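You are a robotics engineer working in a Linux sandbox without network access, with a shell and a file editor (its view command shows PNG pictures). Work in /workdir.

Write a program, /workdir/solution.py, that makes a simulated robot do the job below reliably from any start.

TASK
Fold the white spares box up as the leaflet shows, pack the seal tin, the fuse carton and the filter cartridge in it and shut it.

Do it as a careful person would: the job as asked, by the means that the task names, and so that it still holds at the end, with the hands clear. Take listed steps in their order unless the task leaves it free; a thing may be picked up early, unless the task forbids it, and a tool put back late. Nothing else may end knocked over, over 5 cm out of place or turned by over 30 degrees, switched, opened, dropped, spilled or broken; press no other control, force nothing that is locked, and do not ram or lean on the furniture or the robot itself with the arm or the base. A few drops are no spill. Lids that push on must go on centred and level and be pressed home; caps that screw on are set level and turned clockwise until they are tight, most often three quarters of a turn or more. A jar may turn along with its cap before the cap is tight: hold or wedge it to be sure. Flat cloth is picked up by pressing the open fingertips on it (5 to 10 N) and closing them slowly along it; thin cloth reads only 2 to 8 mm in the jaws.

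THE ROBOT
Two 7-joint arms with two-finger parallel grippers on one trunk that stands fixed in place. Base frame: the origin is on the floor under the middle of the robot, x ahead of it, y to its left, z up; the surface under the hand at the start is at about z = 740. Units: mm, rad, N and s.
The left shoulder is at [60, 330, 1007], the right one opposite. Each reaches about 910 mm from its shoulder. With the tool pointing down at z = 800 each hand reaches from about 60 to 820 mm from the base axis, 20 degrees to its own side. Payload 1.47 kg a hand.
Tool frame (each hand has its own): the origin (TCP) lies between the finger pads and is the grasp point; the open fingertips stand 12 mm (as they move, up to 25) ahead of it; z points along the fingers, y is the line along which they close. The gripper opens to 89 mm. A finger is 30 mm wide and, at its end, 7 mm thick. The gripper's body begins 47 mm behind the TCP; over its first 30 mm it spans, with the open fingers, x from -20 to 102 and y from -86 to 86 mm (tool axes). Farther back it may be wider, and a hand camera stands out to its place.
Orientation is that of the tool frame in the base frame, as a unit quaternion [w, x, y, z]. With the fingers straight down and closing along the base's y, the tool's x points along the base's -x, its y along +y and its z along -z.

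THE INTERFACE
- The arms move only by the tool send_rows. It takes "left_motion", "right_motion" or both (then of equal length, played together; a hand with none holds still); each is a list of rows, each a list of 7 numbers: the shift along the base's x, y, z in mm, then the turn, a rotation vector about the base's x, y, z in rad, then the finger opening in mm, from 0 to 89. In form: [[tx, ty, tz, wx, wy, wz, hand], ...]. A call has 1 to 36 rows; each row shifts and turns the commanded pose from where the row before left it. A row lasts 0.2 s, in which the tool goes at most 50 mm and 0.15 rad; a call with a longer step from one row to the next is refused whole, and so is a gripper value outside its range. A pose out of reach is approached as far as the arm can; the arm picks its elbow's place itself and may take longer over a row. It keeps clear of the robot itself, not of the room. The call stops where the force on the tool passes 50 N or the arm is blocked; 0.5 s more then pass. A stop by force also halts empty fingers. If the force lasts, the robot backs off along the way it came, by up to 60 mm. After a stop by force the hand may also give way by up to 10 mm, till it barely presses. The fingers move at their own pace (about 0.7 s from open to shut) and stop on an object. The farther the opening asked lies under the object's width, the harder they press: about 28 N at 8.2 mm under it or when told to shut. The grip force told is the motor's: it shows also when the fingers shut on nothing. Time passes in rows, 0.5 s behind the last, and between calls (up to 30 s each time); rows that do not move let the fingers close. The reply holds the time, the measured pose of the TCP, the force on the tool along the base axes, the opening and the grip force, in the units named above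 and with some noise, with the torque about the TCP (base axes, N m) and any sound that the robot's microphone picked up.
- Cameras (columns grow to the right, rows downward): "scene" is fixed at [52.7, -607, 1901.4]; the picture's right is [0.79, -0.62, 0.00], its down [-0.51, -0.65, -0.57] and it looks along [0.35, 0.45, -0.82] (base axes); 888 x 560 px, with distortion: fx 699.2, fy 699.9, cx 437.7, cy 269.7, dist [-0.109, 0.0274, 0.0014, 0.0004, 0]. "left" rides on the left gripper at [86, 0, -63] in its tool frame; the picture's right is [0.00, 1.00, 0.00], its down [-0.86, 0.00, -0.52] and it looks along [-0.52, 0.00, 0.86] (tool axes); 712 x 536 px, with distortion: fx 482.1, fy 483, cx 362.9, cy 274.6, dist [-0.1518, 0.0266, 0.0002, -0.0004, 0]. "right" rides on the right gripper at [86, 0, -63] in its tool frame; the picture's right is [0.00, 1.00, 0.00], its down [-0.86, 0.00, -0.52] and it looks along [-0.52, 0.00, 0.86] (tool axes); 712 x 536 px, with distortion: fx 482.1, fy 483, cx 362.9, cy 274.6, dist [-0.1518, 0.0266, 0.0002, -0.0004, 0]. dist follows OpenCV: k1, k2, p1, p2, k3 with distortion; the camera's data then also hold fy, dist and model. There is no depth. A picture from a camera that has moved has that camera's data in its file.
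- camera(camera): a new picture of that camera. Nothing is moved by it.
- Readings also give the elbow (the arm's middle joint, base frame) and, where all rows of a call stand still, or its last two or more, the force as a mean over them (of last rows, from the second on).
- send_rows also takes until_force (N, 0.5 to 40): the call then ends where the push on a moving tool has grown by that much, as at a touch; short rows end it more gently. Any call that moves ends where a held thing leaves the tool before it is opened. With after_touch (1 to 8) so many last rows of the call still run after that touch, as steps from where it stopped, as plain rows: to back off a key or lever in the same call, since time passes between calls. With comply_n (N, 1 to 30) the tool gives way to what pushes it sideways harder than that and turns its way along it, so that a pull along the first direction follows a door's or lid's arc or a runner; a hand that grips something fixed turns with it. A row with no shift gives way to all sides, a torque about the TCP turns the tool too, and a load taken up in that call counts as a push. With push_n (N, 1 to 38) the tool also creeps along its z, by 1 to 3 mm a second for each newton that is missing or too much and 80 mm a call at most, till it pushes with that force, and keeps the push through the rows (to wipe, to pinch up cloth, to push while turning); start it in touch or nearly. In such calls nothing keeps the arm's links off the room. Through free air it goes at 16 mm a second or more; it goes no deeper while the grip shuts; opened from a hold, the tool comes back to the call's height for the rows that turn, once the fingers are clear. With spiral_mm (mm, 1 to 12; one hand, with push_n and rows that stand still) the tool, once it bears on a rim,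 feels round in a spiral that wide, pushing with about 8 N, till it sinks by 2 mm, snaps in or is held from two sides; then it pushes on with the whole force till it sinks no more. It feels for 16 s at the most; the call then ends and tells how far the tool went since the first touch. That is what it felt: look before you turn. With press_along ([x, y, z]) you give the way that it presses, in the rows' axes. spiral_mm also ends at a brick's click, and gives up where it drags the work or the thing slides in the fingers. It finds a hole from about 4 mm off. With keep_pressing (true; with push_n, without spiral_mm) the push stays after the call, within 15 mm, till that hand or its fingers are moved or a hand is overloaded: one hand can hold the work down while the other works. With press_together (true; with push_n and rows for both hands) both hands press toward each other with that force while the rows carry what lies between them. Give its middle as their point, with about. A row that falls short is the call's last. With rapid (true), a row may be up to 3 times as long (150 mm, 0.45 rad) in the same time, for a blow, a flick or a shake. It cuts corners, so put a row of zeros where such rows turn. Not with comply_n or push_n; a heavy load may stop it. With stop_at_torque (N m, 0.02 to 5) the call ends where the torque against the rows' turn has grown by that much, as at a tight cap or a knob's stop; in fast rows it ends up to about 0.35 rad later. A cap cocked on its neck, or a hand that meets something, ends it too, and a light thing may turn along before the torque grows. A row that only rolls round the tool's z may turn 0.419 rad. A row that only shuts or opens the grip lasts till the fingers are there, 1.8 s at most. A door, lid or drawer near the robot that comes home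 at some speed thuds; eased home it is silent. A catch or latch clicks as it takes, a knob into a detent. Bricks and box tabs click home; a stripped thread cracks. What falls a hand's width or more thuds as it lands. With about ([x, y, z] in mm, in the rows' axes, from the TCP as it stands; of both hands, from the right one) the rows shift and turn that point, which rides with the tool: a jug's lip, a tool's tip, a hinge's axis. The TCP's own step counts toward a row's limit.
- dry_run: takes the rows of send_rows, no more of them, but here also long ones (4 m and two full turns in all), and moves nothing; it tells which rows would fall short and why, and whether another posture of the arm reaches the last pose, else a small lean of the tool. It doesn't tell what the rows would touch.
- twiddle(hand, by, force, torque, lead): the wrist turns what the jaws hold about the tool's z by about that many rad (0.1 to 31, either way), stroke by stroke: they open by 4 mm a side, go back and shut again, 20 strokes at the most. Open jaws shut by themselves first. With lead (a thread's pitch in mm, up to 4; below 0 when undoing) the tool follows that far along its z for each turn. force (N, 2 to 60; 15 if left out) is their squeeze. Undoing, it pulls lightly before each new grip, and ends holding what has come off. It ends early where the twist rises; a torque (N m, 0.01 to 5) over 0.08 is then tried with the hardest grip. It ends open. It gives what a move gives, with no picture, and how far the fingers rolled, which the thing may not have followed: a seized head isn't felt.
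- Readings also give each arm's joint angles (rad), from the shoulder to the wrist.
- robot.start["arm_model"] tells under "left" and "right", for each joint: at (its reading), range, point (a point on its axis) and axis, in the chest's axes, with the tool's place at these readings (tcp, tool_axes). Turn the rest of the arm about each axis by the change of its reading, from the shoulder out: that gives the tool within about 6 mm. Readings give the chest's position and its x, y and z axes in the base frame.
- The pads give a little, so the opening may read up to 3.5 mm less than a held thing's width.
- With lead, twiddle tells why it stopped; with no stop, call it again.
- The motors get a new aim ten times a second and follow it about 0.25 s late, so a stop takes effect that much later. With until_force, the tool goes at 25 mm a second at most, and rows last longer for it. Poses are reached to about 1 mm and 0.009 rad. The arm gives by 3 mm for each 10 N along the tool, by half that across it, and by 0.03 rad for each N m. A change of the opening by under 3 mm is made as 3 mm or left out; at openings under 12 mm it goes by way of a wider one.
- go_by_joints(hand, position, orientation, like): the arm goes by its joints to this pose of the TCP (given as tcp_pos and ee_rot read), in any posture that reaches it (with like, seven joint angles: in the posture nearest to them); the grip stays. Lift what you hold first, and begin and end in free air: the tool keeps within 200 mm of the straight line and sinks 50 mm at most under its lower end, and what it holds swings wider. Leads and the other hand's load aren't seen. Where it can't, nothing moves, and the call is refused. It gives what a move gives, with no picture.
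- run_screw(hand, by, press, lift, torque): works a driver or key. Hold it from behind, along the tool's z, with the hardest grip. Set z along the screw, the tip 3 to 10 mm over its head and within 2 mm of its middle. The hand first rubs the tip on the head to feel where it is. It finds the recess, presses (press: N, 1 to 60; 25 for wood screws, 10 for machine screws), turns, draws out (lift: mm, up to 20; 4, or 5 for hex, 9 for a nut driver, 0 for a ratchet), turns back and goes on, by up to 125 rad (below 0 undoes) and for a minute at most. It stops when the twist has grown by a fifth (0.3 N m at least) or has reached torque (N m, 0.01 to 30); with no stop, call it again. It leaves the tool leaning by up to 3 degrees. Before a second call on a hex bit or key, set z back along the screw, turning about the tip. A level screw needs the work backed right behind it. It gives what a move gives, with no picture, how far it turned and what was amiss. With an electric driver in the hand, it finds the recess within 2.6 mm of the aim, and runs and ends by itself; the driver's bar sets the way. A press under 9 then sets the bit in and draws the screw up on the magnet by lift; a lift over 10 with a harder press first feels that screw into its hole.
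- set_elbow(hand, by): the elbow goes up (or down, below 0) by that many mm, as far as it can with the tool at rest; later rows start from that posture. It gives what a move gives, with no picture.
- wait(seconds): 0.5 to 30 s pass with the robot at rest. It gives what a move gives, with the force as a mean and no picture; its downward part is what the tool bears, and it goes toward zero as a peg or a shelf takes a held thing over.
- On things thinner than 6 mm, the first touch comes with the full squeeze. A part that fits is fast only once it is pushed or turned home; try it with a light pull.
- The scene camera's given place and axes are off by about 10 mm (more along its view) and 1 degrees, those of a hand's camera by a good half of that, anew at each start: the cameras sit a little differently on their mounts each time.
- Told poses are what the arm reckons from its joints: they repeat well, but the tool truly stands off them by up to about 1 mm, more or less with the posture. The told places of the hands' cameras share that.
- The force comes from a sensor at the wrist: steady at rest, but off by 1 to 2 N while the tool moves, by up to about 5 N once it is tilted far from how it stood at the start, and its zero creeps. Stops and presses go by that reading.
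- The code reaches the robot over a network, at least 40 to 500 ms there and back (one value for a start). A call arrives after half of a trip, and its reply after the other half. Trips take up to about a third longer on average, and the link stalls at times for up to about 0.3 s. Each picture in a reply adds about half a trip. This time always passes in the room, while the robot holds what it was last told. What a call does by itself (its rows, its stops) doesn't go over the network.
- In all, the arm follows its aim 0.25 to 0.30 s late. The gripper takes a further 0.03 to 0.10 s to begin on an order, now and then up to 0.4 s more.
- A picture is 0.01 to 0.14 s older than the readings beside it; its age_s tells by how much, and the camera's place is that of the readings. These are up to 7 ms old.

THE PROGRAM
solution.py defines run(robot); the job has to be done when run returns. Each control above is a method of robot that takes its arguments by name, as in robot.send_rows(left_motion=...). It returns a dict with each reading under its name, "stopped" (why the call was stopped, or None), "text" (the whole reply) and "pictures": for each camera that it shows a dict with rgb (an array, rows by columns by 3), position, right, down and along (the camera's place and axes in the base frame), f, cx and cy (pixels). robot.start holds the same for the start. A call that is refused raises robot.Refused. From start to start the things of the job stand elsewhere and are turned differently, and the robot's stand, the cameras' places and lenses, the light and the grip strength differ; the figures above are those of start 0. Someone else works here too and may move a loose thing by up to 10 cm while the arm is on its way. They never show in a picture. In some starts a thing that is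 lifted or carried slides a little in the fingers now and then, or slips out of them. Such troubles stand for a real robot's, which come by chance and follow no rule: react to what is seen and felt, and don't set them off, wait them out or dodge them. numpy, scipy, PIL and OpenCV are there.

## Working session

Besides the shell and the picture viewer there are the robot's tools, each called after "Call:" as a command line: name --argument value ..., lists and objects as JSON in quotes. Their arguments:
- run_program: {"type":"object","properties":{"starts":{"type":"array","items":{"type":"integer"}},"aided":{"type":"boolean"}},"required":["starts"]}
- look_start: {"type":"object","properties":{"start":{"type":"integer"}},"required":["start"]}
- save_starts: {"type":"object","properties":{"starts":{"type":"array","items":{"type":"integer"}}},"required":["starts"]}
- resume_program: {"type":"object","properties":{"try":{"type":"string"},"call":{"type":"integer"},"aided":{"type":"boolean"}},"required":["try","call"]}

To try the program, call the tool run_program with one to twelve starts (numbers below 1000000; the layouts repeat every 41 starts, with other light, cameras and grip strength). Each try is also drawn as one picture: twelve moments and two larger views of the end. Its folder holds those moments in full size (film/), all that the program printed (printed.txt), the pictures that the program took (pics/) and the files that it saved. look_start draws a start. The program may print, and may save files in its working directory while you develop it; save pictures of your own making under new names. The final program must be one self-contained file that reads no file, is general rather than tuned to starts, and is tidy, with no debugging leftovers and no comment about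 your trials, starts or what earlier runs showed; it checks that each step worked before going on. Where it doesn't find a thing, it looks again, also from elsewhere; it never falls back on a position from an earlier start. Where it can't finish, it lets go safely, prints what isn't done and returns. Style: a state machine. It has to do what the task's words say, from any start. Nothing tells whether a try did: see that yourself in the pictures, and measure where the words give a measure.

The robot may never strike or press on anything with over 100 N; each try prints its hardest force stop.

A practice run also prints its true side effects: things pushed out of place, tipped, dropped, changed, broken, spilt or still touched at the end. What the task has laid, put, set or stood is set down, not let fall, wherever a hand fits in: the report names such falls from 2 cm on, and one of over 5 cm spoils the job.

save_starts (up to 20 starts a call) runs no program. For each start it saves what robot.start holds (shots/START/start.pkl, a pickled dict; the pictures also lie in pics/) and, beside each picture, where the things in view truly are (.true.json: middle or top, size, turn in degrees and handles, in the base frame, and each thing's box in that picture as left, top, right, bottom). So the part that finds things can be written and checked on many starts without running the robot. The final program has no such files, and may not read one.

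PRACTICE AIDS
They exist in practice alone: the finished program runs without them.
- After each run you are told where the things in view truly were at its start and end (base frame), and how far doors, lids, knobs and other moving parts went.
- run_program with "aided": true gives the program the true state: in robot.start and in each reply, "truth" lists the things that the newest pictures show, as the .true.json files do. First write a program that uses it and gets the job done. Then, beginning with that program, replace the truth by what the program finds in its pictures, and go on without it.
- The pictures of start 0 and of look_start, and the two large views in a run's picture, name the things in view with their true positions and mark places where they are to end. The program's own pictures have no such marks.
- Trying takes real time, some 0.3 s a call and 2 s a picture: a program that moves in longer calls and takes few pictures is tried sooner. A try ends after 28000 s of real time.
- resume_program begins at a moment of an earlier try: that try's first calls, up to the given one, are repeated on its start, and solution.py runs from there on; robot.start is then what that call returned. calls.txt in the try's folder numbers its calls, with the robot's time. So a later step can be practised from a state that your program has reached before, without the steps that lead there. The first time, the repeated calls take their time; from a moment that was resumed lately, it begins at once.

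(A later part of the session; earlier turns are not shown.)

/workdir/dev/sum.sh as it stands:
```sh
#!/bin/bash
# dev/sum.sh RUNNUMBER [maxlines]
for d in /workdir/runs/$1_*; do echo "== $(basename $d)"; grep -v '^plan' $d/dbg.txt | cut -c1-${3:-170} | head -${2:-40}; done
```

```bash
cd /workdir && dev/sum.sh 049
```

```text
== 049_start0
survey #13 t31 err 0,0,0.0 @449,150,6
raise_sides #50 t105  RBE=-9 RFE=-9 RS=78 @449,152,6
inspect_tray #57 t116 err 0,1,0.2 RS=77 @449,151,6
raise_sides #72 t148  LBE=-10 LFE=-10 LS=78 @450,152,6
inspect_tray #79 t159 err 0,1,0.1 @450,151,6
fold_ears #112 t238  LBE=80 LFE=80 RBE=79 RFE=79 RS=78 @453,149,6
inspect_tray #119 t251 err -0,1,0.3 
raise_front #140 t296  FW=41 IW=10 LS=76 RFE=80 RS=76 WT=34 @455,150,6
inspect_tray #146 t305 err 0,1,-0.0 FW=40 @453,150,6
roll_front #161 t350  FW=90 IW=108 LBE=89 LFE=90 LS=92 RBE=84 RFE=90 RS=92 WT=70 @452,151,6
inspect_tray #168 t360 err 1,1,-0.0 LBE=80 RBE=80 @451,151,6
   heard #181 click, click ['lock_front', 'press']
roll_front #183 t395  FW=89 IW=88 LBE=92 LS=91 RBE=93 WT=91 @454,154,6
inspect_tray #189 t403 err 1,0,0.4 LBE=80 LS=89 RBE=80 @451,157,7
pack #210 t448  
pack #231 t494  @451,158,7
pack #244 t518  
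pack #244 t518  
turn_tray #251 t537  IW=90 RBE=79 WT=89 @457,22,90
inspect_lid #261 t549 err -1,-2,-0.0 
Trouble in inspect_lid: the box is not to be seen
inspect_lid #269 t562 err -5,1,-0.0 
crease #305 t643  LLW=12 LF=51 RS=91 @459,21,89
inspect_lid #317 t658 err -7,2,1.0 
Trouble in inspect_lid: the box is not to be seen
inspect_lid #330 t676 err -7,2,1.0 
Trouble in inspect_lid: the box is not to be seen
inspect_lid #343 t695 err -7,2,1.0 
Trouble in inspect_lid: the box is not to be seen
inspect_lid #356 t713 err -7,2,1.0 
Trouble in inspect_lid: the box is not to be seen
Giving up at inspect_lid.
Not done: shutting the lid.
== 049_start8
survey #13 t29 err -1,-1,0.2 @552,152,-16
make_room #23 t50  
inspect_tray #28 t55 err 1,-1,0.2 
drag #41 t77  @450,174,-6
inspect_tray #46 t84 err 1,-1,0.3 
drag #58 t104  @422,170,-2
inspect_tray #63 t110 err 2,-1,-0.4 
raise_sides #98 t175  RBE=-9 RFE=-9 RS=77 @424,171,-2
inspect_tray #105 t185 err 2,-1,-0.2 @423,170,-2
raise_sides #123 t218  
inspect_tray #130 t229 err 1,-1,-0.1 @423,169,-2
raise_sides #146 t260  LBE=-10 LFE=-10 LS=78
inspect_tray #153 t272 err 1,-1,0.0 @423,168,-2
   STOP #163 stopped in row 7 (right hand): the force on the tool passed its limit at 50 N (the reading ['fold_ears', 'fold_ear']
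fold_ears #163 t292  LBE=-9 LFE=132 LS=84 @418,177,-1
Trouble in fold_ears: the arm was stopped stopped in row 7 (right hand): the force on the tool passed its limit at 50 N (the readings are from after the stop); the comman
inspect_tray #172 t310 err 2,-1,-0.4 LFE=78 LS=78 @416,173,0
fold_ears #201 t373  LBE=82 RBE=82 RFE=79 RS=78 @419,173,0
inspect_tray #208 t384 err 2,-1,-0.5 
raise_front #230 t428  FW=41 IW=13 LBE=81 LS=75 RS=75 WT=31 @421,173,-1
inspect_tray #236 t436 err 2,-1,0.3 @419,174,-1
   heard #249 click, click ['lock_front', 'press']
roll_front #251 t479  FW=90 IW=87 LBE=90 LFE=90 LS=90 RBE=90 RFE=90 RS=92 WT=92 @420,175,0
inspect_tray #257 t490 err 2,-1,0.0 LBE=82 LS=89 RBE=82 @416,178,1
pack #270 t511  
pack #291 t555  
pack #304 t576  
pack #304 t576  
turn_tray #311 t594  FW=89 IW=89 RS=91 WT=91 @447,22,90
inspect_lid #321 t605 err -1,-2,0.0 
Trouble in inspect_lid: the box is not to be seen
inspect_lid #334 t622 err -1,-2,0.0 
Trouble in inspect_lid: the box is not to be seen
inspect_lid #347 t639 err -1,-2,0.0 
Trouble in inspect_lid: the box is not to be seen
inspect_lid #360 t656 err -1,-2,0.0 
Trouble in inspect_lid: the box is not to be seen
inspect_lid #373 t673 err -1,-2,0.0 
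Trouble in inspect_lid: the box is not to be seen
Giving up at inspect_lid.
```

```bash
cd /workdir && ls && wc -l src/* && cat src/a_base.py
```

```text
__pycache__
dev
old
pics
runs
shots
solution.py
src
start0
tmp
  272 src/a_base.py
  239 src/b_see.py
  129 src/c_room.py
  199 src/d_fold.py
   48 src/dbg.py
  158 src/e_lid.py
  420 src/f_job.py
 1465 total
"""Folds the white spares box, packs the three spares into it and shuts it."""
import re
from collections import Counter, namedtuple
from contextlib import suppress
from functools import partial
from itertools import groupby, takewhile

import cv2
import numpy as np
from scipy.ndimage import distance_transform_edt, gaussian_filter1d
from scipy.optimize import least_squares
from scipy.spatial import cKDTree
from scipy.spatial.transform import Rotation

# ---------------------------------------------------------------- geometry

X, Y, Z = np.eye(3)
TABLE = 740.0
HANDS = ('left', 'right')
OUTWARD = {'left': 1, 'right': -1}
SHOULDER = {hand: np.array([60, 330 * OUTWARD[hand], 1007]) for hand in HANDS}
STIFFNESS = 1.6                         # N/mm, of a fingertip in contact

Pose = namedtuple('Pose', 'p R g')      # TCP, tool axes, finger opening


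class Trouble(Exception):
    """A step did not work."""


def vec(*v):
    return np.array(v, float)


def unit(v):
    v = np.asarray(v, float)
    return v / np.linalg.norm(v)


def sin(deg):
    return np.sin(np.radians(deg))


def cos(deg):
    return np.cos(np.radians(deg))


def wrap(deg):
    return (deg + 180) % 360 - 180


def turn(axis, deg):
    return Rotation.from_rotvec(unit(axis) * np.radians(deg)).as_matrix()


def axes(z, x):
    """Axes with the given z, and x as near to the given one as can be."""
    z = unit(z)
    x = unit(x - z * (x @ z))
    return np.column_stack([x, np.cross(z, x), z])


def leaning(toward, deg):
    """Finger direction of a hand whose wrist leans over that way."""
    return -toward * sin(deg) - Z * cos(deg)


def tip_ahead(g):
    """How far the fingertips stand ahead of the TCP at this opening."""
    return float(np.interp(g, [0, 10, 30, 50, 70, 89], [24.6, 25, 24.9, 22.8, 19, 12.1]))


def tip_of(pose, finger=None):
    """Point between the fingertips, or the pad's tip of the finger on the side `finger`."""
    across = 0 if finger is None else np.sign(pose.R[:, 1] @ finger) * pose.g / 2
    return pose.p + pose.R @ vec(0, across, tip_ahead(pose.g))


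def tip_at(point, R, g, finger=None):
    """The pose that brings tip_of to this point."""
    return Pose(point - tip_of(Pose(np.zeros(3), R, g), finger), R, g)


def moved(pose, by, g=None):
    return Pose(pose.p + by, pose.R, pose.g if g is None else g)


def stretch(hand, pose):
    """Distance from shoulder to wrist that a pose takes; the arm has 649 mm."""
    arm = pose.p - 247 * pose.R[:, 2] - SHOULDER[hand]
    along = arm @ pose.R[:, 2]
    return np.hypot(along, np.sqrt(np.sum(arm * arm, axis=-1) - along ** 2) - 76)


class Place:
    """Where a thing lies. For the box: the middle of its base, A toward the lid, L to the left of that."""

    def __init__(self, x, y, deg):
        self.o, self.deg = vec(x, y, TABLE), deg
        self.R = turn(Z, deg)
        self.A, self.L = self.R[:, 0], self.R[:, 1]

    def at(self, a, l, z=0):
        return self.o + self.R @ vec(a, l, z)

    def world(self, points):
        return self.o + points @ self.R.T

    def local(self, points):
        return (points - self.o) @ self.R


# ---------------------------------------------------------------- arms

class Arms:
    """Moves the hands along lists of poses and keeps what they were last told."""

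    def __init__(self, robot):
        self.robot = robot
        self.read = dict(robot.start)
        self.aim, self.strain, self.heard = {}, {}, ''
        for hand in HANDS:
            self.aim[hand] = self.pose(hand)._replace(g=min(89.0, self.width(hand)))

    def pose(self, hand):
        w, x, y, z = self.read[hand + '_ee_rot']
        return Pose(vec(*self.read[hand + '_tcp_pos']), Rotation.from_quat([x, y, z, w]).as_matrix(),
                    self.width(hand))

    def width(self, hand):
        return self.read[hand + '_width']

    def force(self, hand):
        return vec(*self.read[hand + '_wrist_force'])

    def sync(self, hand):
        self.aim[hand] = self.pose(hand)._replace(g=self.aim[hand].g)

    def note(self, reply):
        self.read.update(reply)
        self.heard += str(reply.get('heard', ''))
        for hand in HANDS:
            if any(key.startswith(hand + ' hand out of reach') for key in reply):
                raise Trouble('the %s hand cannot reach there' % hand)
        return reply

    def wait(self, seconds):
        self.note(self.robot.wait(seconds=seconds))

    def settle(self, hand, pose):
        """Goes to the pose with the elbow up and the wrist in the middle of its range."""
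        x, y, z, w = Rotation.from_matrix(pose.R).as_quat().tolist()
        self.note(self.robot.go_by_joints(hand=hand, position=pose.p.tolist(), orientation=[w, x, y, z],
                                          like=[0.2, -0.5, 0.0, 2.2, -0.1, 0.9, 0.3]))
        self.sync(hand)

    def _stations(self, paths, step, swing):
        """The poses after each row, with equally many for both hands."""
        legs = max(len(path) for path in paths.values())
        paths = {h: [self.aim[h], *path] + [path[-1]] * (legs - len(path)) for h, path in paths.items()}
        out = {h: [] for h in paths}
        for i in range(legs):
            spin = {h: Rotation.from_matrix(p[i + 1].R @ p[i].R.T).as_rotvec() for h, p in paths.items()}
            rows = max(max(np.linalg.norm(p[i + 1].p - p[i].p) / step, np.linalg.norm(spin[h]) / swing)
                       for h, p in paths.items())
            rows = max(1, int(np.ceil(rows - 1e-6)))
            for h, p in paths.items():
                a, b = p[i], p[i + 1]
                for t in np.arange(1, rows + 1) / rows:
                    R = Rotation.from_rotvec(spin[h] * t).as_matrix() @ a.R
                    out[h].append(Pose(a.p + (b.p - a.p) * t, R, a.g + (b.g - a.g) * t))
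        return out

    @staticmethod
    def _rows(start, stations):
        return [[float(v) for v in (*(b.p - a.p), *Rotation.from_matrix(b.R @ a.R.T).as_rotvec(), b.g)]
                for a, b in zip([start, *stations], stations)]

    def send(self, paths, step=40, swing=0.14, rest=0, **options):
        """Plays the paths ({hand: poses}); gives the reason of a stop and what was left undone."""
        todo = self._stations(paths, step, swing)
        todo = {h: s + s[-1:] * rest for h, s in todo.items()}
        while any(todo.values()):
            rows = {h + '_motion': self._rows(self.aim[h], s[:36]) for h, s in todo.items()}
            why = self.note(self.robot.send_rows(**rows, **options))['stopped']
            if why:
                row = re.search(r'row (\d+)', why)
                done = int(row.group(1)) - 1 if row else 0
                for h, s in todo.items():
                    self.aim[h] = s[min(done, len(s) - 1)]
                    if "on the row's line" in why:
                        way = s[-1].p - s[0].p
                        way = way / max(np.linalg.norm(way), 1e-6)
                        self.aim[h] = moved(self.aim[h], way * ((self.pose(h).p - self.aim[h].p) @ way))
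                    else:
                        self.sync(h)
                return why, {h: s[done:] for h, s in todo.items()}
            for h, s in todo.items():
                self.aim[h] = s[:36][-1]
            todo = {h: s[36:] for h, s in todo.items()}
        return None, todo

    def follow(self, paths, **options):
        """Plays the paths to their end; a flap that slips off the fingers is no reason to stop."""
        for _ in range(6):
            why, paths = self.send(paths, **options)
            if why is None:
                return
            if 'left the tool' not in why:
                break
        raise Trouble('the arm was stopped ' + why)

    def go(self, hand, *path, **options):
        self.follow({hand: list(path)}, **options)

    def shift(self, hand, by, g=None, **options):
        self.go(hand, moved(self.aim[hand], by, g), **options)

    def touch(self, hand, way, reach, force=2.0, step=0.8):
        """Creeps along `way` until something is felt; tells whether it was."""
        why, _ = self.send({hand: [moved(self.aim[hand], way * reach)]}, step=step, until_force=force)
        return why is not None

    def press(self, hand, force):
        """Presses straight down, and keeps on pressing until this hand is moved."""
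        free, ease = self.force(hand), np.zeros(3)
        self.strain[hand] = -Z * force / STIFFNESS
        for rows in (4, 3, 2):
            self.note(self.robot.send_rows(
                **{hand + '_motion': [[*(ease / rows).tolist(), 0, 0, 0, float(self.aim[hand].g)]] * rows},
                push_n=force, keep_pressing=True, press_along=[0.0, 0.0, -1.0]))
            self.strain[hand] += ease
            sideways = (self.force(hand) - free) * vec(1, 1, 0)
            if np.linalg.norm(sideways) < 2:
                break
            ease = sideways / STIFFNESS
        self.sync(hand)

    def release(self, *hands):
        """Takes presses back the way they were built up, so that nothing is dragged along."""
        paths = {h: [moved(self.aim[h], Z * 8 - self.strain.pop(h))] for h in hands if h in self.strain}
        if paths:
            self.follow(paths, step=12)
        for hand in paths:
            self.sync(hand)

    @staticmethod
    def heading(hand, R):
        """Which way the camera side points, counted without a jump over the wrist's whole range."""
        upright = Rotation.align_vectors([-Z], [R[:, 2]])[0].apply(R[:, 0])
        shift = 25 * OUTWARD[hand]
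        return wrap(np.degrees(np.arctan2(upright[1], upright[0])) + shift) - shift

    def route(self, hand, goal, over):
        """Up to the height `over`, across, and down to the goal."""
        start = self.aim[hand]
        a, b = (moved(p, Z * max(0, TABLE + over - tip_of(p)[2])) for p in (start, goal))
        first, last = self.heading(hand, a.R), self.heading(hand, b.R)
        path = [a]
        for t in (0.25, 0.5, 0.75):
            z = unit(a.R[:, 2] * (1 - t) + b.R[:, 2] * t)
            level = axes(-Z, turn(Z, first + (last - first) * t) @ X)
            R = Rotation.align_vectors([z], [-Z])[0].as_matrix() @ level
            path.append(Pose(a.p + (b.p - a.p) * t, R, a.g + (b.g - a.g) * t))
        return path + [b, goal]

    def travel(self, goals, over=90):
        """Takes the hands ({hand: pose}) through free air."""
        self.release(*goals)
        self.follow({h: self.route(h, goal, over) for h, goal in goals.items()}, step=48, swing=0.145)
        for hand in goals:
            self.sync(hand)
```

```bash
cd /workdir && cat src/b_see.py
```

```text
# ---------------------------------------------------------------- the box and the spares

CARD, RIM = 3.0, 51.5                   # thickness of the card, height of the walls

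# One half of the box's outline, part by part: its height, and its corners as (a, l).
HALF_OUTLINE = {
    'front': (CARD, [(-171.5, 0), (-171.5, 26), (-174.5, 28), (-174.5, 60), (-171.5, 62), (-171.5, 75), (-124.5, 78)]),
    'sides': (CARD, [(-121.6, 84), (-121.6, 119), (-103, 129), (-65, 129), (-63, 131), (63, 131), (65, 129),
                     (101.5, 129), (120.4, 119), (120.4, 84)]),
    'lid': (CARD, [(124, 84), (132, 94.5), (143, 103.7), (155, 111.2), (169, 118.5), (214.5, 118.5), (230.7, 77),
                   (235, 75), (240, 71), (279.6, 59.7), (279.6, 0)]),
    'rim': (RIM, [(-68, 0), (-68, 76), (-63, 83), (55, 83)]),
}
FLAT = ('front', 'sides', 'lid')


def outline(parts, pitch=5):
    """Points along the outline of these parts, and the outward normals there."""
    points, normals = [], []
    for height, corners in map(HALF_OUTLINE.get, parts):
        corners = [vec(a, l, height) for a, l in corners]
        for p, q in zip(corners, corners[1:]):
            length, way = np.linalg.norm(q - p), unit(q - p)
            for s in np.arange(4, length - 3.9, pitch):
                for mirror in (vec(1, 1, 1), vec(1, -1, 1)):
                    points.append((p + way * s) * mirror)
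                    normals.append(np.cross(Z, way) * mirror)
    return np.array(points), np.array(normals)


def patch(a0, a1, l0, l1, z=0, pitch=15):
    """Points that cover a level rectangle, its border included."""
    a, l = (np.linspace(u, v, int(np.ceil(abs(v - u) / pitch)) + 1) for u, v in ((a0, a1), (l0, l1)))
    return np.array([(u, v, z) for u in a for v in l])


def circle(radius, z=0, count=36):
    return np.array([(radius * cos(t), radius * sin(t), z) for t in np.arange(count) * 360 / count])


# width: across the grip; body: points of its footprint; face: the corners of its coloured part;
# colour: a test of (log red/green, log blue/green); spot: its place in the box.
Spare = namedtuple('Spare', 'width round body face colour spot')
SPARES = {
    'seal tin': Spare(50, True, circle(25), circle(22.5, 20), lambda r, b: b - r > 0.3, (-14, 33)),
    'fuse carton': Spare(56, False, patch(-28, 28, -18, 18, pitch=5),
                         np.vstack([patch(-28, 28, -18, 18, z, 60) for z in (0, 20)]),
                         lambda r, b: (b < -0.45) & (abs(r - 0.1) < 0.17), (34, 0)),
    'filter cartridge': Spare(44, True, circle(22), circle(22, 20), lambda r, b: (r < -0.25) & (b < -0.05), (-14, -36)),
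}


# ---------------------------------------------------------------- seeing

WOOD = vec(0.085, 0, -0.185)            # tint of the table top
CAMERA, CAMERA_TILT = vec(86, 0, -63), 31


def tint(rgb):
    """Log of each colour against the green, which light and shade leave alone."""
    level = np.log(rgb + 20)
    return level - level[..., 1:2]


def warmth(rgb):
    """About 0 on the white card and 1 on the wood."""
    t = tint(rgb)
    return (t[..., 0] - t[..., 2]) / (WOOD[0] - WOOD[2])


def wooden(rgb):
    return (abs(warmth(rgb) - 1.1) < 0.55) & (abs(tint(rgb)[..., 0] - WOOD[0]) < 0.08) & (rgb[..., 1] > 55)


def looking(eye, target, heading=0):
    """The pose that has the hand's camera at `eye`, looking at `target`."""
    R = axes(target - eye, turn(Z, heading) @ X) @ turn(Y, CAMERA_TILT)
    return Pose(eye - R @ CAMERA, R, 89)


def looking_down(x, y, height, heading=0, tilt=0):
    """The same, for a camera over (x, y) that looks down and by `tilt` back under its hand."""
    eye = vec(x, y, TABLE + height)
    return looking(eye, eye + leaning(turn(Z, heading) @ X, tilt), heading)


def grid(middle, half, pitch):
    """A square of level points; rows run along x and columns along y."""
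    steps = np.arange(-half, half + 1e-6, pitch)
    return middle + X * steps[:, None, None] + Y * steps[None, :, None]


class Lens:
    """What has been learnt about a hand's camera: how it sits on its mount, and its colour cast."""

    def __init__(self):
        self.fix, self.gain = np.zeros(6), None


class View:
    """A picture of a hand's camera. The first one of a lens has to show mostly table."""

    def __init__(self, picture, lens):
        self.lens = lens
        self.focal, self.centre = vec(picture['f'], picture['fy']), vec(picture['cx'], picture['cy'])
        self.dist = vec(*picture['dist'])
        self.told = vec(*picture['position']), axes(picture['along'], vec(*picture['right']))
        rgb = np.asarray(picture['rgb'], np.float32)
        if lens.gain is None:
            upper = cv2.blur(rgb, (5, 5))[:len(rgb) * 2 // 3].reshape(-1, 3)
            warm = warmth(upper)
            low, high = np.percentile(warm, [60, 85])
            lens.gain = np.exp(WOOD - np.median(tint(upper[(warm >= low) & (warm <= high)]), axis=0))
        self.rgb = np.maximum((rgb + 20) * lens.gain - 20, 0).astype(np.float32)

    def camera(self, fix=None):
        fix = self.lens.fix if fix is None else fix
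        p, R = self.told
        return p + R @ fix[:3], R @ Rotation.from_rotvec(fix[3:]).as_matrix()

    def sights(self, points):
        """The ways to these points, in the camera's axes."""
        p, R = self.camera()
        local = (points - p) @ R
        return local / np.maximum(local[..., 2:], 1e-3)

    def colours(self, points):
        """The colours in which these points show; not a number where the picture ends."""
        x, y, _ = np.moveaxis(np.clip(self.sights(points), -2, 2), -1, 0)
        k1, k2, p1, p2, k3 = self.dist
        r2 = x * x + y * y
        radial = 1 + r2 * (k1 + r2 * (k2 + r2 * k3))
        u = self.focal[0] * (x * radial + 2 * p1 * x * y + p2 * (r2 + 2 * x * x)) + self.centre[0]
        v = self.focal[1] * (y * radial + 2 * p2 * x * y + p1 * (r2 + 2 * y * y)) + self.centre[1]
        u[r2 > 1.7] = -9
        u, v = (w.reshape(len(w), -1).astype(np.float32) for w in (u, v))
        return cv2.remap(self.rgb, u, v, cv2.INTER_LINEAR, borderValue=(np.nan,) * 3).reshape(points.shape)

    def edges(self, box, points, normals, reach):
        """Which points of an outline have an edge from card to wood within `reach`, and the sights to it."""
        steps = np.arange(-reach - 3, reach + 3.1, 0.5)
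        across = normals[:, None, None] * steps[:, None, None]
        along = np.cross(Z, normals)[:, None, None] * np.arange(-2, 3)[:, None]
        rgb = self.colours(box.world(points[:, None, None] + across + along)).mean(axis=2)
        warm, blue = warmth(rgb), rgb[..., 2]
        drop = np.nan_to_num(-gaussian_filter1d(blue, 1.5, axis=1, order=1, truncate=2.7)[:, 6:-6])
        card = (warm[:, :-12] < 0.4) & (blue[:, :-12] > 0.4 * np.median(self.rgb[::8, ::8, 2]))
        best = np.argmax(drop * (card & (warm[:, 12:] > 0.55)), axis=1)
        facing = np.sum((box.local(self.camera()[0]) - points) * normals, axis=1) > 0
        found = np.flatnonzero((best > 0) & (best < drop.shape[1] - 1) & ~(facing & (points[:, 2] > CARD)))
        before, peak, after = (drop[found, best[found] + i] for i in (-1, 0, 1))
        between = np.clip((before - after) / (2 * (before - 2 * peak + after) - 1e-9), -1, 1)
        offset = steps[6:][best[found]] + 0.5 * between
        return found, self.sights(box.world(points[found] + normals[found] * offset[:, None]))

    def spares(self, spare, middle, half, floor=0):
        """All patches near `middle` that have this spare's colour and shape, as (misfit, place)."""
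        pitch = 1 if half < 200 else 2
        level = grid(vec(*middle[:2], TABLE + floor + 20), half, pitch)
        red, _, blue = np.moveaxis(tint(self.colours(level)), -1, 0)
        mask = spare.colour(red, blue).astype(np.uint8)
        for operation, size in ((cv2.MORPH_CLOSE, 3), (cv2.MORPH_OPEN, 3)):
            mask = cv2.morphologyEx(mask, operation, np.ones((size, size), np.uint8))
        eye, ways = self.camera()[0], circle(1)
        for contour in cv2.findContours(mask, cv2.RETR_EXTERNAL, cv2.CHAIN_APPROX_SIMPLE)[0]:
            if not 700 < cv2.contourArea(cv2.convexHull(contour)) * pitch ** 2 < 4500:
                continue
            rim = level[contour[:, 0, 1], contour[:, 0, 0]]
            extent, centre = (rim @ ways.T).max(axis=0) + pitch / 2, rim.mean(axis=0)
            for deg in [0] if spare.round else range(0, 180, 2):
                rays = Place(*centre[:2], deg).world(spare.face) + Z * floor - eye
                gap = extent - ((eye + rays * (centre[2] - eye[2]) / rays[:, 2:]) @ ways.T).max(axis=0)
                shift = 2 * gap @ ways / len(ways)
                yield np.sqrt(np.mean((gap - ways @ shift) ** 2)), Place(*(centre + shift)[:2], deg)


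def bare(views, points):
    """The share of these points behind which some view shows the table."""
    return np.mean(np.any([wooden(view.colours(points)) for view in views], axis=0))


def shifted(view, parts, box):
    """Whether the table shows, at a steep enough angle, where these parts are thought to lie."""
    points, normals = outline(parts)
    inside = box.world(points - normals * 7)
    rays = view.camera()[0] - inside
    return np.sum(wooden(view.colours(inside)) & (rays[:, 2] > np.linalg.norm(rays, axis=1) * cos(55))) > 4


def match_box(views, parts, middle, half, turns):
    """The place where card inside the outline and wood outside it fit best, to some 5 mm."""
    pitch, margin = 4, 300
    points, normals = outline(parts)
    level = grid(middle + Z * points[0, 2], half + margin, pitch)
    wood = sum(np.nan_to_num(warmth(view.colours(level)).clip(0, 1) - 0.5) for view in views).astype(np.float32)
    best = -np.inf, None
    for deg in turns:
        stamp = np.zeros((2 * margin // pitch + 1,) * 2, np.float32)
        for depth in (-12, -8, -4, 4, 8, 12):
            cells = np.rint(((points + normals * depth) @ turn(Z, deg).T + margin) / pitch).astype(int)
            np.add.at(stamp, (cells[:, 0], cells[:, 1]), np.sign(depth))
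        _, score, _, (col, row) = cv2.minMaxLoc(cv2.matchTemplate(wood, stamp, cv2.TM_CCORR))
        if score > best[0]:
            best = score, Place(middle[0] - half + row * pitch, middle[1] - half + col * pitch, wrap(deg))
    return best[1]


def fit_box(views, parts, box, reaches=(10, 5, 3), lenses=()):
    """Fits the place, and the mounts of `lenses`, to the edges of these parts."""
    points, normals = outline(parts)

    def misfits(x):
        fixes = {lens: x[3 + 6 * i:9 + 6 * i] for i, lens in enumerate(lenses)}
        gaps = []
        for view, (found, sights) in zip(views, edges):
            p, R = view.camera(fixes.get(view.lens))
            rays = sights @ R.T
            hits = p + rays * (TABLE + points[found, 2:] - p[2]) / rays[:, 2:]
            gaps.append(np.sum((Place(*x[:3]).local(hits) - points[found]) * normals[found], axis=1))
        return np.concatenate(gaps)

    x = np.concatenate([[*box.o[:2], box.deg], *(lens.fix for lens in lenses)])
    prior = np.concatenate([x[:3], np.zeros(len(x) - 3)])
    spread = np.concatenate([[30, 30, 10], *([3, 3, 5, 0.007, 0.007, 0.007] for _ in lenses)])
    for reach in reaches:
        edges = [view.edges(Place(*x[:3]), points, normals, reach) for view in views]
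        x = least_squares(lambda x: np.concatenate([misfits(x), (x - prior) / spread]), x, x_scale=spread,
                          loss='soft_l1', f_scale=0.7).x
        for i, lens in enumerate(lenses):
            lens.fix = x[3 + 6 * i:9 + 6 * i]
    return Place(x[0], x[1], wrap(x[2]))


def showing(views, part, box):
    """The share of a part's outline that has an edge in some view."""
    points, normals = outline([part])
    return len({i for view in views for i in view.edges(box, points, normals, 3)[0]}) / len(points)
```

```bash
cd /workdir && cat src/d_fold.py src/e_lid.py
```

```text
# ---------------------------------------------------------------- folding the tray
# The blank lies with its lid away from the robot. One hand holds it down, the other one folds.

MID = CARD / 2                          # height of the creases over the table
HAND_AT = {1: 'left', -1: 'right'}


class Flap(namedtuple('Flap', 'hinge out length camera')):
    """A point under a panel's crease, the way out to its edge, and the camera's side of the hand that folds it."""

    def pad(self, out, z, lean, g, finger=1):
        """The tip of the outer (or, with -1, the inner) pad at this place beside the crease."""
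        R = axes(leaning(self.out, lean), self.camera)
        return tip_at(self.hinge + self.out * out + Z * z, R, g, self.out * finger)

    def above(self):
        return self.pad(self.length + 5, 25, 5, 45)


def over_hold(point, toward, lean, camera, g):
    return tip_at(point + Z * 25, axes(leaning(toward, lean), camera), g)


def hold(arms, hand, force):
    """Comes down from a pose of over_hold and keeps the card pressed."""
    arms.shift(hand, -Z * 13, step=12)
    arms.press(hand, force)


def bear_on(arms, hand, way, push, free):
    """Moves on along `way` until the finger pushes with about that force."""
    for _ in range(4):
        felt = (free - arms.force(hand)) @ way
        if abs(felt - push) < 1.2:
            return
        arms.shift(hand, way * np.clip((push - felt) / STIFFNESS, -4, 5), step=2)


def roll_up(arms, hand, flap):
    """Takes the pad, and by friction the edge that it bears on, up round the flap's crease."""
    start = tip_of(arms.aim[hand], flap.out) - flap.hinge
    radius, floor, g = start @ flap.out, start[2], arms.aim[hand].g
    arms.go(hand, *(flap.pad(radius * cos(t), floor + radius * sin(t), 5 + t / 4, g) for t in range(5, 51, 5)), step=6)
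    return floor


def lift_flap(arms, hand, flap, push=10):
    """Lays a pad against the edge of a flap that lies flat, and rolls it up."""
    arms.go(hand, flap.pad(flap.length + 5, 4, 5, 45), step=12)
    free = arms.force(hand)
    arms.touch(hand, -Z, 7)
    arms.shift(hand, -flap.out * (5 + push / STIFFNESS), step=2.5)
    bear_on(arms, hand, -flap.out, push, free)
    return roll_up(arms, hand, flap), free


def fold_over(arms, hand, flap, top, g=45):
    """Lets a lifted flap sink back, gets under its edge and pushes it round to the angle `top`."""
    r = flap.length

    def pushing(t):
        lean = np.interp(t, [40, 90, 150], [10, 18, 28])
        under = np.interp(t, [20, 80, 110, 150], [11, 14, 13, 6])
        if t > 90 - lean:
            out, z = (r - under) * cos(t), (r - under) * sin(t)
        else:
            out, z = r * cos(t) - under * sin(lean), r * sin(t) - under * cos(lean)
        return flap.pad(out + MID * sin(t), max(3.5, MID + z - MID * cos(t)), lean, np.interp(t, [90, 130], [g, 14]))

    arms.go(hand, flap.pad(r * cos(50) + 10, r * sin(50) + 6, 15, g), flap.pad(r + 8, 30, 10, g),
            flap.pad(r + 6, 3.5, 10, g), step=14)
    arms.go(hand, *map(pushing, range(10, min(top, 140) + 1, 10)), step=8)
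    if top > 140:
        arms.go(hand, pushing(top), step=2)


def stand_up(arms, hand, flap, top):
    """Folds a flat flap so far over that it springs back to about upright."""
    lift_flap(arms, hand, flap)
    fold_over(arms, hand, flap, top)
    r = flap.length
    arms.go(hand, flap.pad(-22, r - 14, 25, 20), flap.pad(2, r - 5, 20, 45), flap.pad(22, r + 8, 20, 45), step=12)


def side_wall(box, side):
    return Flap(box.at(0, side * 81.5), box.L * side, 49.5, box.A)


def over_base(box, side):
    """Where the other hand holds while this side is worked on."""
    return over_hold(box.at(0, -side * 12), -box.L * side, 25, -box.L * side, 50)


def at_ear(box, side, end, along, inward, back=0):
    """The inner pad's tip beside an ear's crease, with the outer finger just outside the side wall."""
    out = box.L * side
    g = max(12, (inward + 7) / cos(22))
    point = box.at(end * (63 + along), side * (81.5 - inward), max(8, 3.5 + g * sin(22)))
    R = axes(leaning(out, 22), box.A)
    return tip_at(point - R[:, 2] * back, R, g, -out)


def over_ear(box, side, end):
    return at_ear(box, side, end, 56, -36, 65)


def fold_ear(arms, box, side, end):
    """Sweeps an ear round with the inner finger, while the outer one backs the side wall."""
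    sweep = [(56, -10), (54, 6), (47, 20), (37, 30), (22, 37), (0, 37), (-22, 31), (-38, 23)]
    for path, step in (([(56, -36, 2)], 15), (sweep, 9), ([(-38, 34), (-20, 40), (-20, 40, 55)], 14)):
        arms.go(HAND_AT[side], *(at_ear(box, side, end, *p) for p in path), step=step)


def straighten(arms, box, side):
    """Pushes a side wall upright again, which its ears have levered outward."""
    path = [(30, 60), (24, 35), (0, 35), (20, 38), (24, 70)]
    arms.go(HAND_AT[side], *(side_wall(box, side).pad(*p, 20, 30) for p in path), step=15)


def inner_wall(box):
    return Flap(box.at(-118, 0), -box.A, 52.5, box.L)


def front_wall(box):
    return Flap(box.at(-66.5, 0), -box.A, 58, box.L)


def behind_front(box):
    """Where the left hand holds while the front wall is raised."""
    return over_hold(box.at(32, 0), box.A, 30, box.L, 0)


def raise_front(arms, box):
    """Creases the top of the front wall, then the wall's foot."""
    wall = front_wall(box)
    floor, free = lift_flap(arms, 'right', inner_wall(box), 8)
    fold_over(arms, 'right', inner_wall(box), 110)
    arms.go('right', wall.pad(63, 34, 8, 65), wall.pad(63, 5, 5, 65), step=9)
    arms.go('right', wall.pad(63, floor + 0.3, 5, 65), step=2)
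    arms.shift('right', box.A * 9, step=2.5)
    bear_on(arms, 'right', box.A, 9, free)
    roll_up(arms, 'right', wall)
    fold_over(arms, 'right', wall, 90, 65)
    arms.go('right', wall.pad(45, 45, 20, 65), wall.pad(60, 100, 20, 65), step=15)


def on_back_ears(box, z, g):
    return tip_at(box.at(68, 0, z), axes(leaning(box.A, 15), box.A), g)


def hold_sides(arms, box):
    """Presses both back ears down, which stands the sides upright and levels the front ears."""
    arms.go('left', on_back_ears(box, 60, 89), step=12)
    arms.go('left', on_back_ears(box, 55, 86), on_back_ears(box, 49.5, 70), step=1.5)
    arms.press('left', 13)


def before_front(box):
    return front_wall(box).pad(66, 112, 25, 60, -1)


def roll_front(arms, box):
    """Rolls the inner wall over the ears with one finger, while the other one backs the front wall."""
    def inner(out, z, lean, g):
        return front_wall(box).pad(out, z, lean, g, -1)

    def round_crease(t, r):
        out, z = -8 - r * cos(t) - MID * sin(t), 53 - r * sin(t) + MID * cos(t)
        lean = np.interp(t, [0, 30, 65], [30, 22, 0])
        return inner(out, z, lean, (2.5 - out) / cos(lean))

    arms.go('right', inner(66, 74, 25, 60), step=25)
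    arms.go('right', *(inner(*p, 28, 62) for p in [(48, 74), (24, 78), (0, 78), (-25, 75), (-44, 68)]), step=7)
    arms.go('right', *(round_crease(t, min(43, 44 - t / 10)) for t in range(-10, 61, 10)), step=5)
    squeeze = [(-31, 19, 34), (-33, 13, 36), (-35, 6, 38), (-27, 6, 30), (-20, 6, 22), (-4.5, 6, 0)]
    arms.go('right', *(inner(out, z, 0, g) for out, z, g in squeeze), step=3, rest=2)
    if arms.width('right') > 13:
        raise Trouble('the inner wall did not come down')


def lock_front(arms, box):
    """Presses the wall's top until the tabs click into their slots."""
    for path in ([(-62.5, 8, 25)], [(-62.5, 70, 25), (-61, 62, 0), (-61, 57, 0)]):
        arms.go('right', *(tip_at(box.at(a, 0, z), axes(-Z, box.L), g) for a, z, g in path), step=12, rest=2)
    arms.press('right', 24)
    arms.release('right')


def fold_poses(box):
    """The poses in folding that take the longest reach."""
    for side in (1, -1):
        yield HAND_AT[side], over_ear(box, side, 1)
        yield HAND_AT[side], at_ear(box, side, 1, 47, 20)
        yield HAND_AT[-side], over_base(box, side)
    yield 'left', behind_front(box)
    yield 'left', on_back_ears(box, 80, 89)
    yield 'right', over_spare(box.at(34, 0), box.deg, 56, 70)


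# ---------------------------------------------------------------- the lid
# The tray stands with its lid to the robot's left. The right hand holds it, the left one works the lid.

def wing(box, side):
    return Flap(box.at(191, side * 75), box.L * side, 43.5, box.A)


def tuck(box):
    return Flap(box.at(237, 0), box.A, 42, -box.L)


def over_lid(box):
    """Where the right hand holds while the wings and the tuck are creased."""
    return over_hold(box.at(135, 0), -box.A, 30, -box.A, 56)


def crease_tuck(arms, box):
    """Creases the tuck only so far that it clears the table and still glides into the box."""
    lift_flap(arms, 'left', tuck(box))
    fold_over(arms, 'left', tuck(box), 100)
    arms.go('left', tuck(box).pad(30, 45, 15, 45), tuck(box).pad(32, 70, 15, 45), step=14)


def on_front_wall(box, z, g, l=0):
    return tip_at(box.at(-62.5, l, z), axes(-Z, -box.L), g)


def pinch_front(arms, box, l=0):
    arms.go('right', on_front_wall(box, 31, 32, l=l), step=12)
    arms.go('right', on_front_wall(box, 31, 0, l=l), rest=3)
    if not 6 < arms.width('right') < 14:
        raise Trouble('the front wall is not between the fingers')


def unpinch(arms):
    arms.shift('right', 0 * Z, 32, rest=1)
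    arms.shift('right', Z * 40, step=20)


def on_wing(box, t, g, back=0):
    """The hand round the near wing, when lid and back wall have swung up together by t degrees."""
    swing = turn(-box.L, t)
    R = swing @ axes(leaning(box.A, 45), box.A)
    point = box.at(66.5, 0, MID) + swing @ (box.A * 108 + box.L * 75 + Z * 21)
    return tip_at(point - R[:, 2] * back, R, 3)._replace(g=g)


def swing_lid(arms, box):
    """Creases the foot of the back wall, so that the lid comes to rest off the table."""
    arms.go('left', on_wing(box, 0, 30), step=12)
    arms.go('left', on_wing(box, 0, 0), rest=3)
    if not 1.5 < arms.width('left') < 6:
        raise Trouble('the wing is not between the fingers')
    arms.go('left', *(on_wing(box, t, 0) for t in (10, 20, 30, 40, 50, 58, 64, 55, 45, 35, 27)), step=12, swing=0.1)
    arms.go('left', on_wing(box, 27, 30), rest=1)
    arms.go('left', on_wing(box, 27, 30, 60), step=15)


def stick(box, a, z, lean, g=0):
    """The leading edge of the left hand's finger that faces the front wall, at this place."""
    R = axes(leaning(box.A, lean), -box.L)
    return tip_at(box.at(a, 0, z) + R[:, 1] * np.sign(R[:, 1] @ box.A) * 7, R, g, -box.A)


def behind_lid(box, t, r, g=0):
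    """That fingertip on the outside of the lid, r from its crease, when it has swung by t degrees."""
    wall = min(t, 90)
    lean = np.interp(t, [50, 90], [45, 35])
    a = 66.5 + 51 * cos(wall) + r * cos(t) + MID * sin(t)
    z = MID + 51 * sin(wall) + r * sin(t) - MID * cos(t)
    if t + lean < 90:
        under = 119.5 - r
        a, z = a + under * (cos(t) - sin(lean)), z + under * (sin(t) - cos(lean))
    return stick(box, a, z, lean, g)


def astride_lid(box, t):
    """One finger on the lid, the other one backing the back wall."""
    return behind_lid(box, t, np.interp(t, [147, 155], [56, 62.3]) / sin(max(t, 142) - 90), 70)


def thumb(box, a, z, lean, edge=1):
    """The right hand's fingers at the front, with the inner (or, with -1, outer) edge of their tips at this place."""
    R = axes(leaning(-box.A, lean), -box.A)
    return tip_at(box.at(a, 0, z) + R[:, 0] * 15 * edge, R, 40)


def bring_lid_over(arms, box):
    """Pushes the lid up and over from behind, until its wings have entered the tray."""
    arms.travel({'right': thumb(box, -63.5, 78, 40, -1), 'left': stick(box, 268, 70, 45)}, over=170)
    hold(arms, 'right', 20)
    rise = [(24, 102), (35, 100), (45, 102), (60, 106), (75, 110), (90, 112), (100, 112)]
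    arms.go('left', stick(box, 240, 48, 45), *(behind_lid(box, *p) for p in rise), step=15)
    arms.go('left', *(behind_lid(box, *p) for p in [(102, 90, 25), (104, 70, 50), (106, 65, 70)]),
            astride_lid(box, 120), astride_lid(box, 132), step=12)
    arms.release('right')
    arms.go('right', thumb(box, -110, 85, 30), thumb(box, -115, 115, 12), step=20)
    arms.go('left', *(astride_lid(box, t) for t in (140, 148, 155)), step=8)


def tuck_in(arms, box):
    """Bends the tuck back and lowers the lid, until the tuck's edge is behind the front wall."""
    bend = [(-76, 115), (-66.5, 95), (-62, 88), (-55, 83), (-47, 80), (-40, 79)]
    arms.go('right', *(thumb(box, *p, 12) for p in bend), step=8)
    arms.follow({'left': [astride_lid(box, t) for t in (159, 163, 167)],
                 'right': [thumb(box, *p, 12) for p in [(-41, 71), (-42, 63), (-43, 55)]]}, step=4)
    arms.go('right', thumb(box, -62, 59, 12), thumb(box, -85, 62, 12), step=10)
    arms.shift('left', Z * 45 + box.A * 15, step=10)


def press_lid(arms, box):
    arms.travel({'right': thumb(box, -25, 100, 0), 'left': moved(arms.aim['left'], box.A * 80 + Z * 30)}, over=100)
    arms.touch('right', -Z, 48.5, force=18, step=4)
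    arms.shift('right', Z * 60, step=10)


def shut_poses(box):
    """The poses in shutting that take the longest reach."""
    yield 'right', over_lid(box)
    yield 'right', on_front_wall(box, 70, 32, l=-55)
    yield 'right', thumb(box, -25, 100, 0)
    yield 'left', wing(box, -1).above()
    yield 'left', astride_lid(box, 167)


# ---------------------------------------------------------------- carrying and dragging

def over_spare(point, heading, width, z, g=None):
    """The hand upright, so that its tips stand z over the point once they have shut to this width."""
    return tip_at(point + Z * z, axes(-Z, turn(Z, heading) @ X), width)._replace(g=width - 9 if g is None else g)


def finger_room(name, place, heading, others):
    """How far the open fingers round a spare stay from the points of other things."""
    inner = SPARES[name].width / 2 + 6
    fingers = np.vstack([patch(-15, 15, side * inner, side * (inner + 11), pitch=5) for side in (1, -1)])
    return gap(Place(*place.o[:2], heading).world(fingers), others)


def on_blank(hand, place, middle, z):
    """Shut fingers over the blank at `place`, set so that they stand well when it is at `middle`."""
    point = middle.o + Y * 108 * OUTWARD[hand]
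    reach = (point - SHOULDER[hand]) * (1, 1, 0)
    R = axes(leaning(-unit(reach), np.interp(np.linalg.norm(reach), [540, 700], [0, 20])), reach)
    return tip_at(place.world(middle.local(point)) + Z * z, place.R @ middle.R.T @ R, 0)


def slide_blank(arms, way):
    """Presses both hands on the blank and leads it through these places."""
    middle = Place(*np.mean([numbers(way[0]), numbers(way[-1])], axis=0))
    for hand in HANDS:
        hold(arms, hand, 10)
    offset = {h: arms.aim[h].p - on_blank(h, way[0], middle, 0).p for h in HANDS}
    arms.follow({h: [moved(on_blank(h, place, middle, 0), offset[h]) for place in way[1:]] for h in HANDS},
                step=14, swing=0.08)
    arms.release(*HANDS)
```

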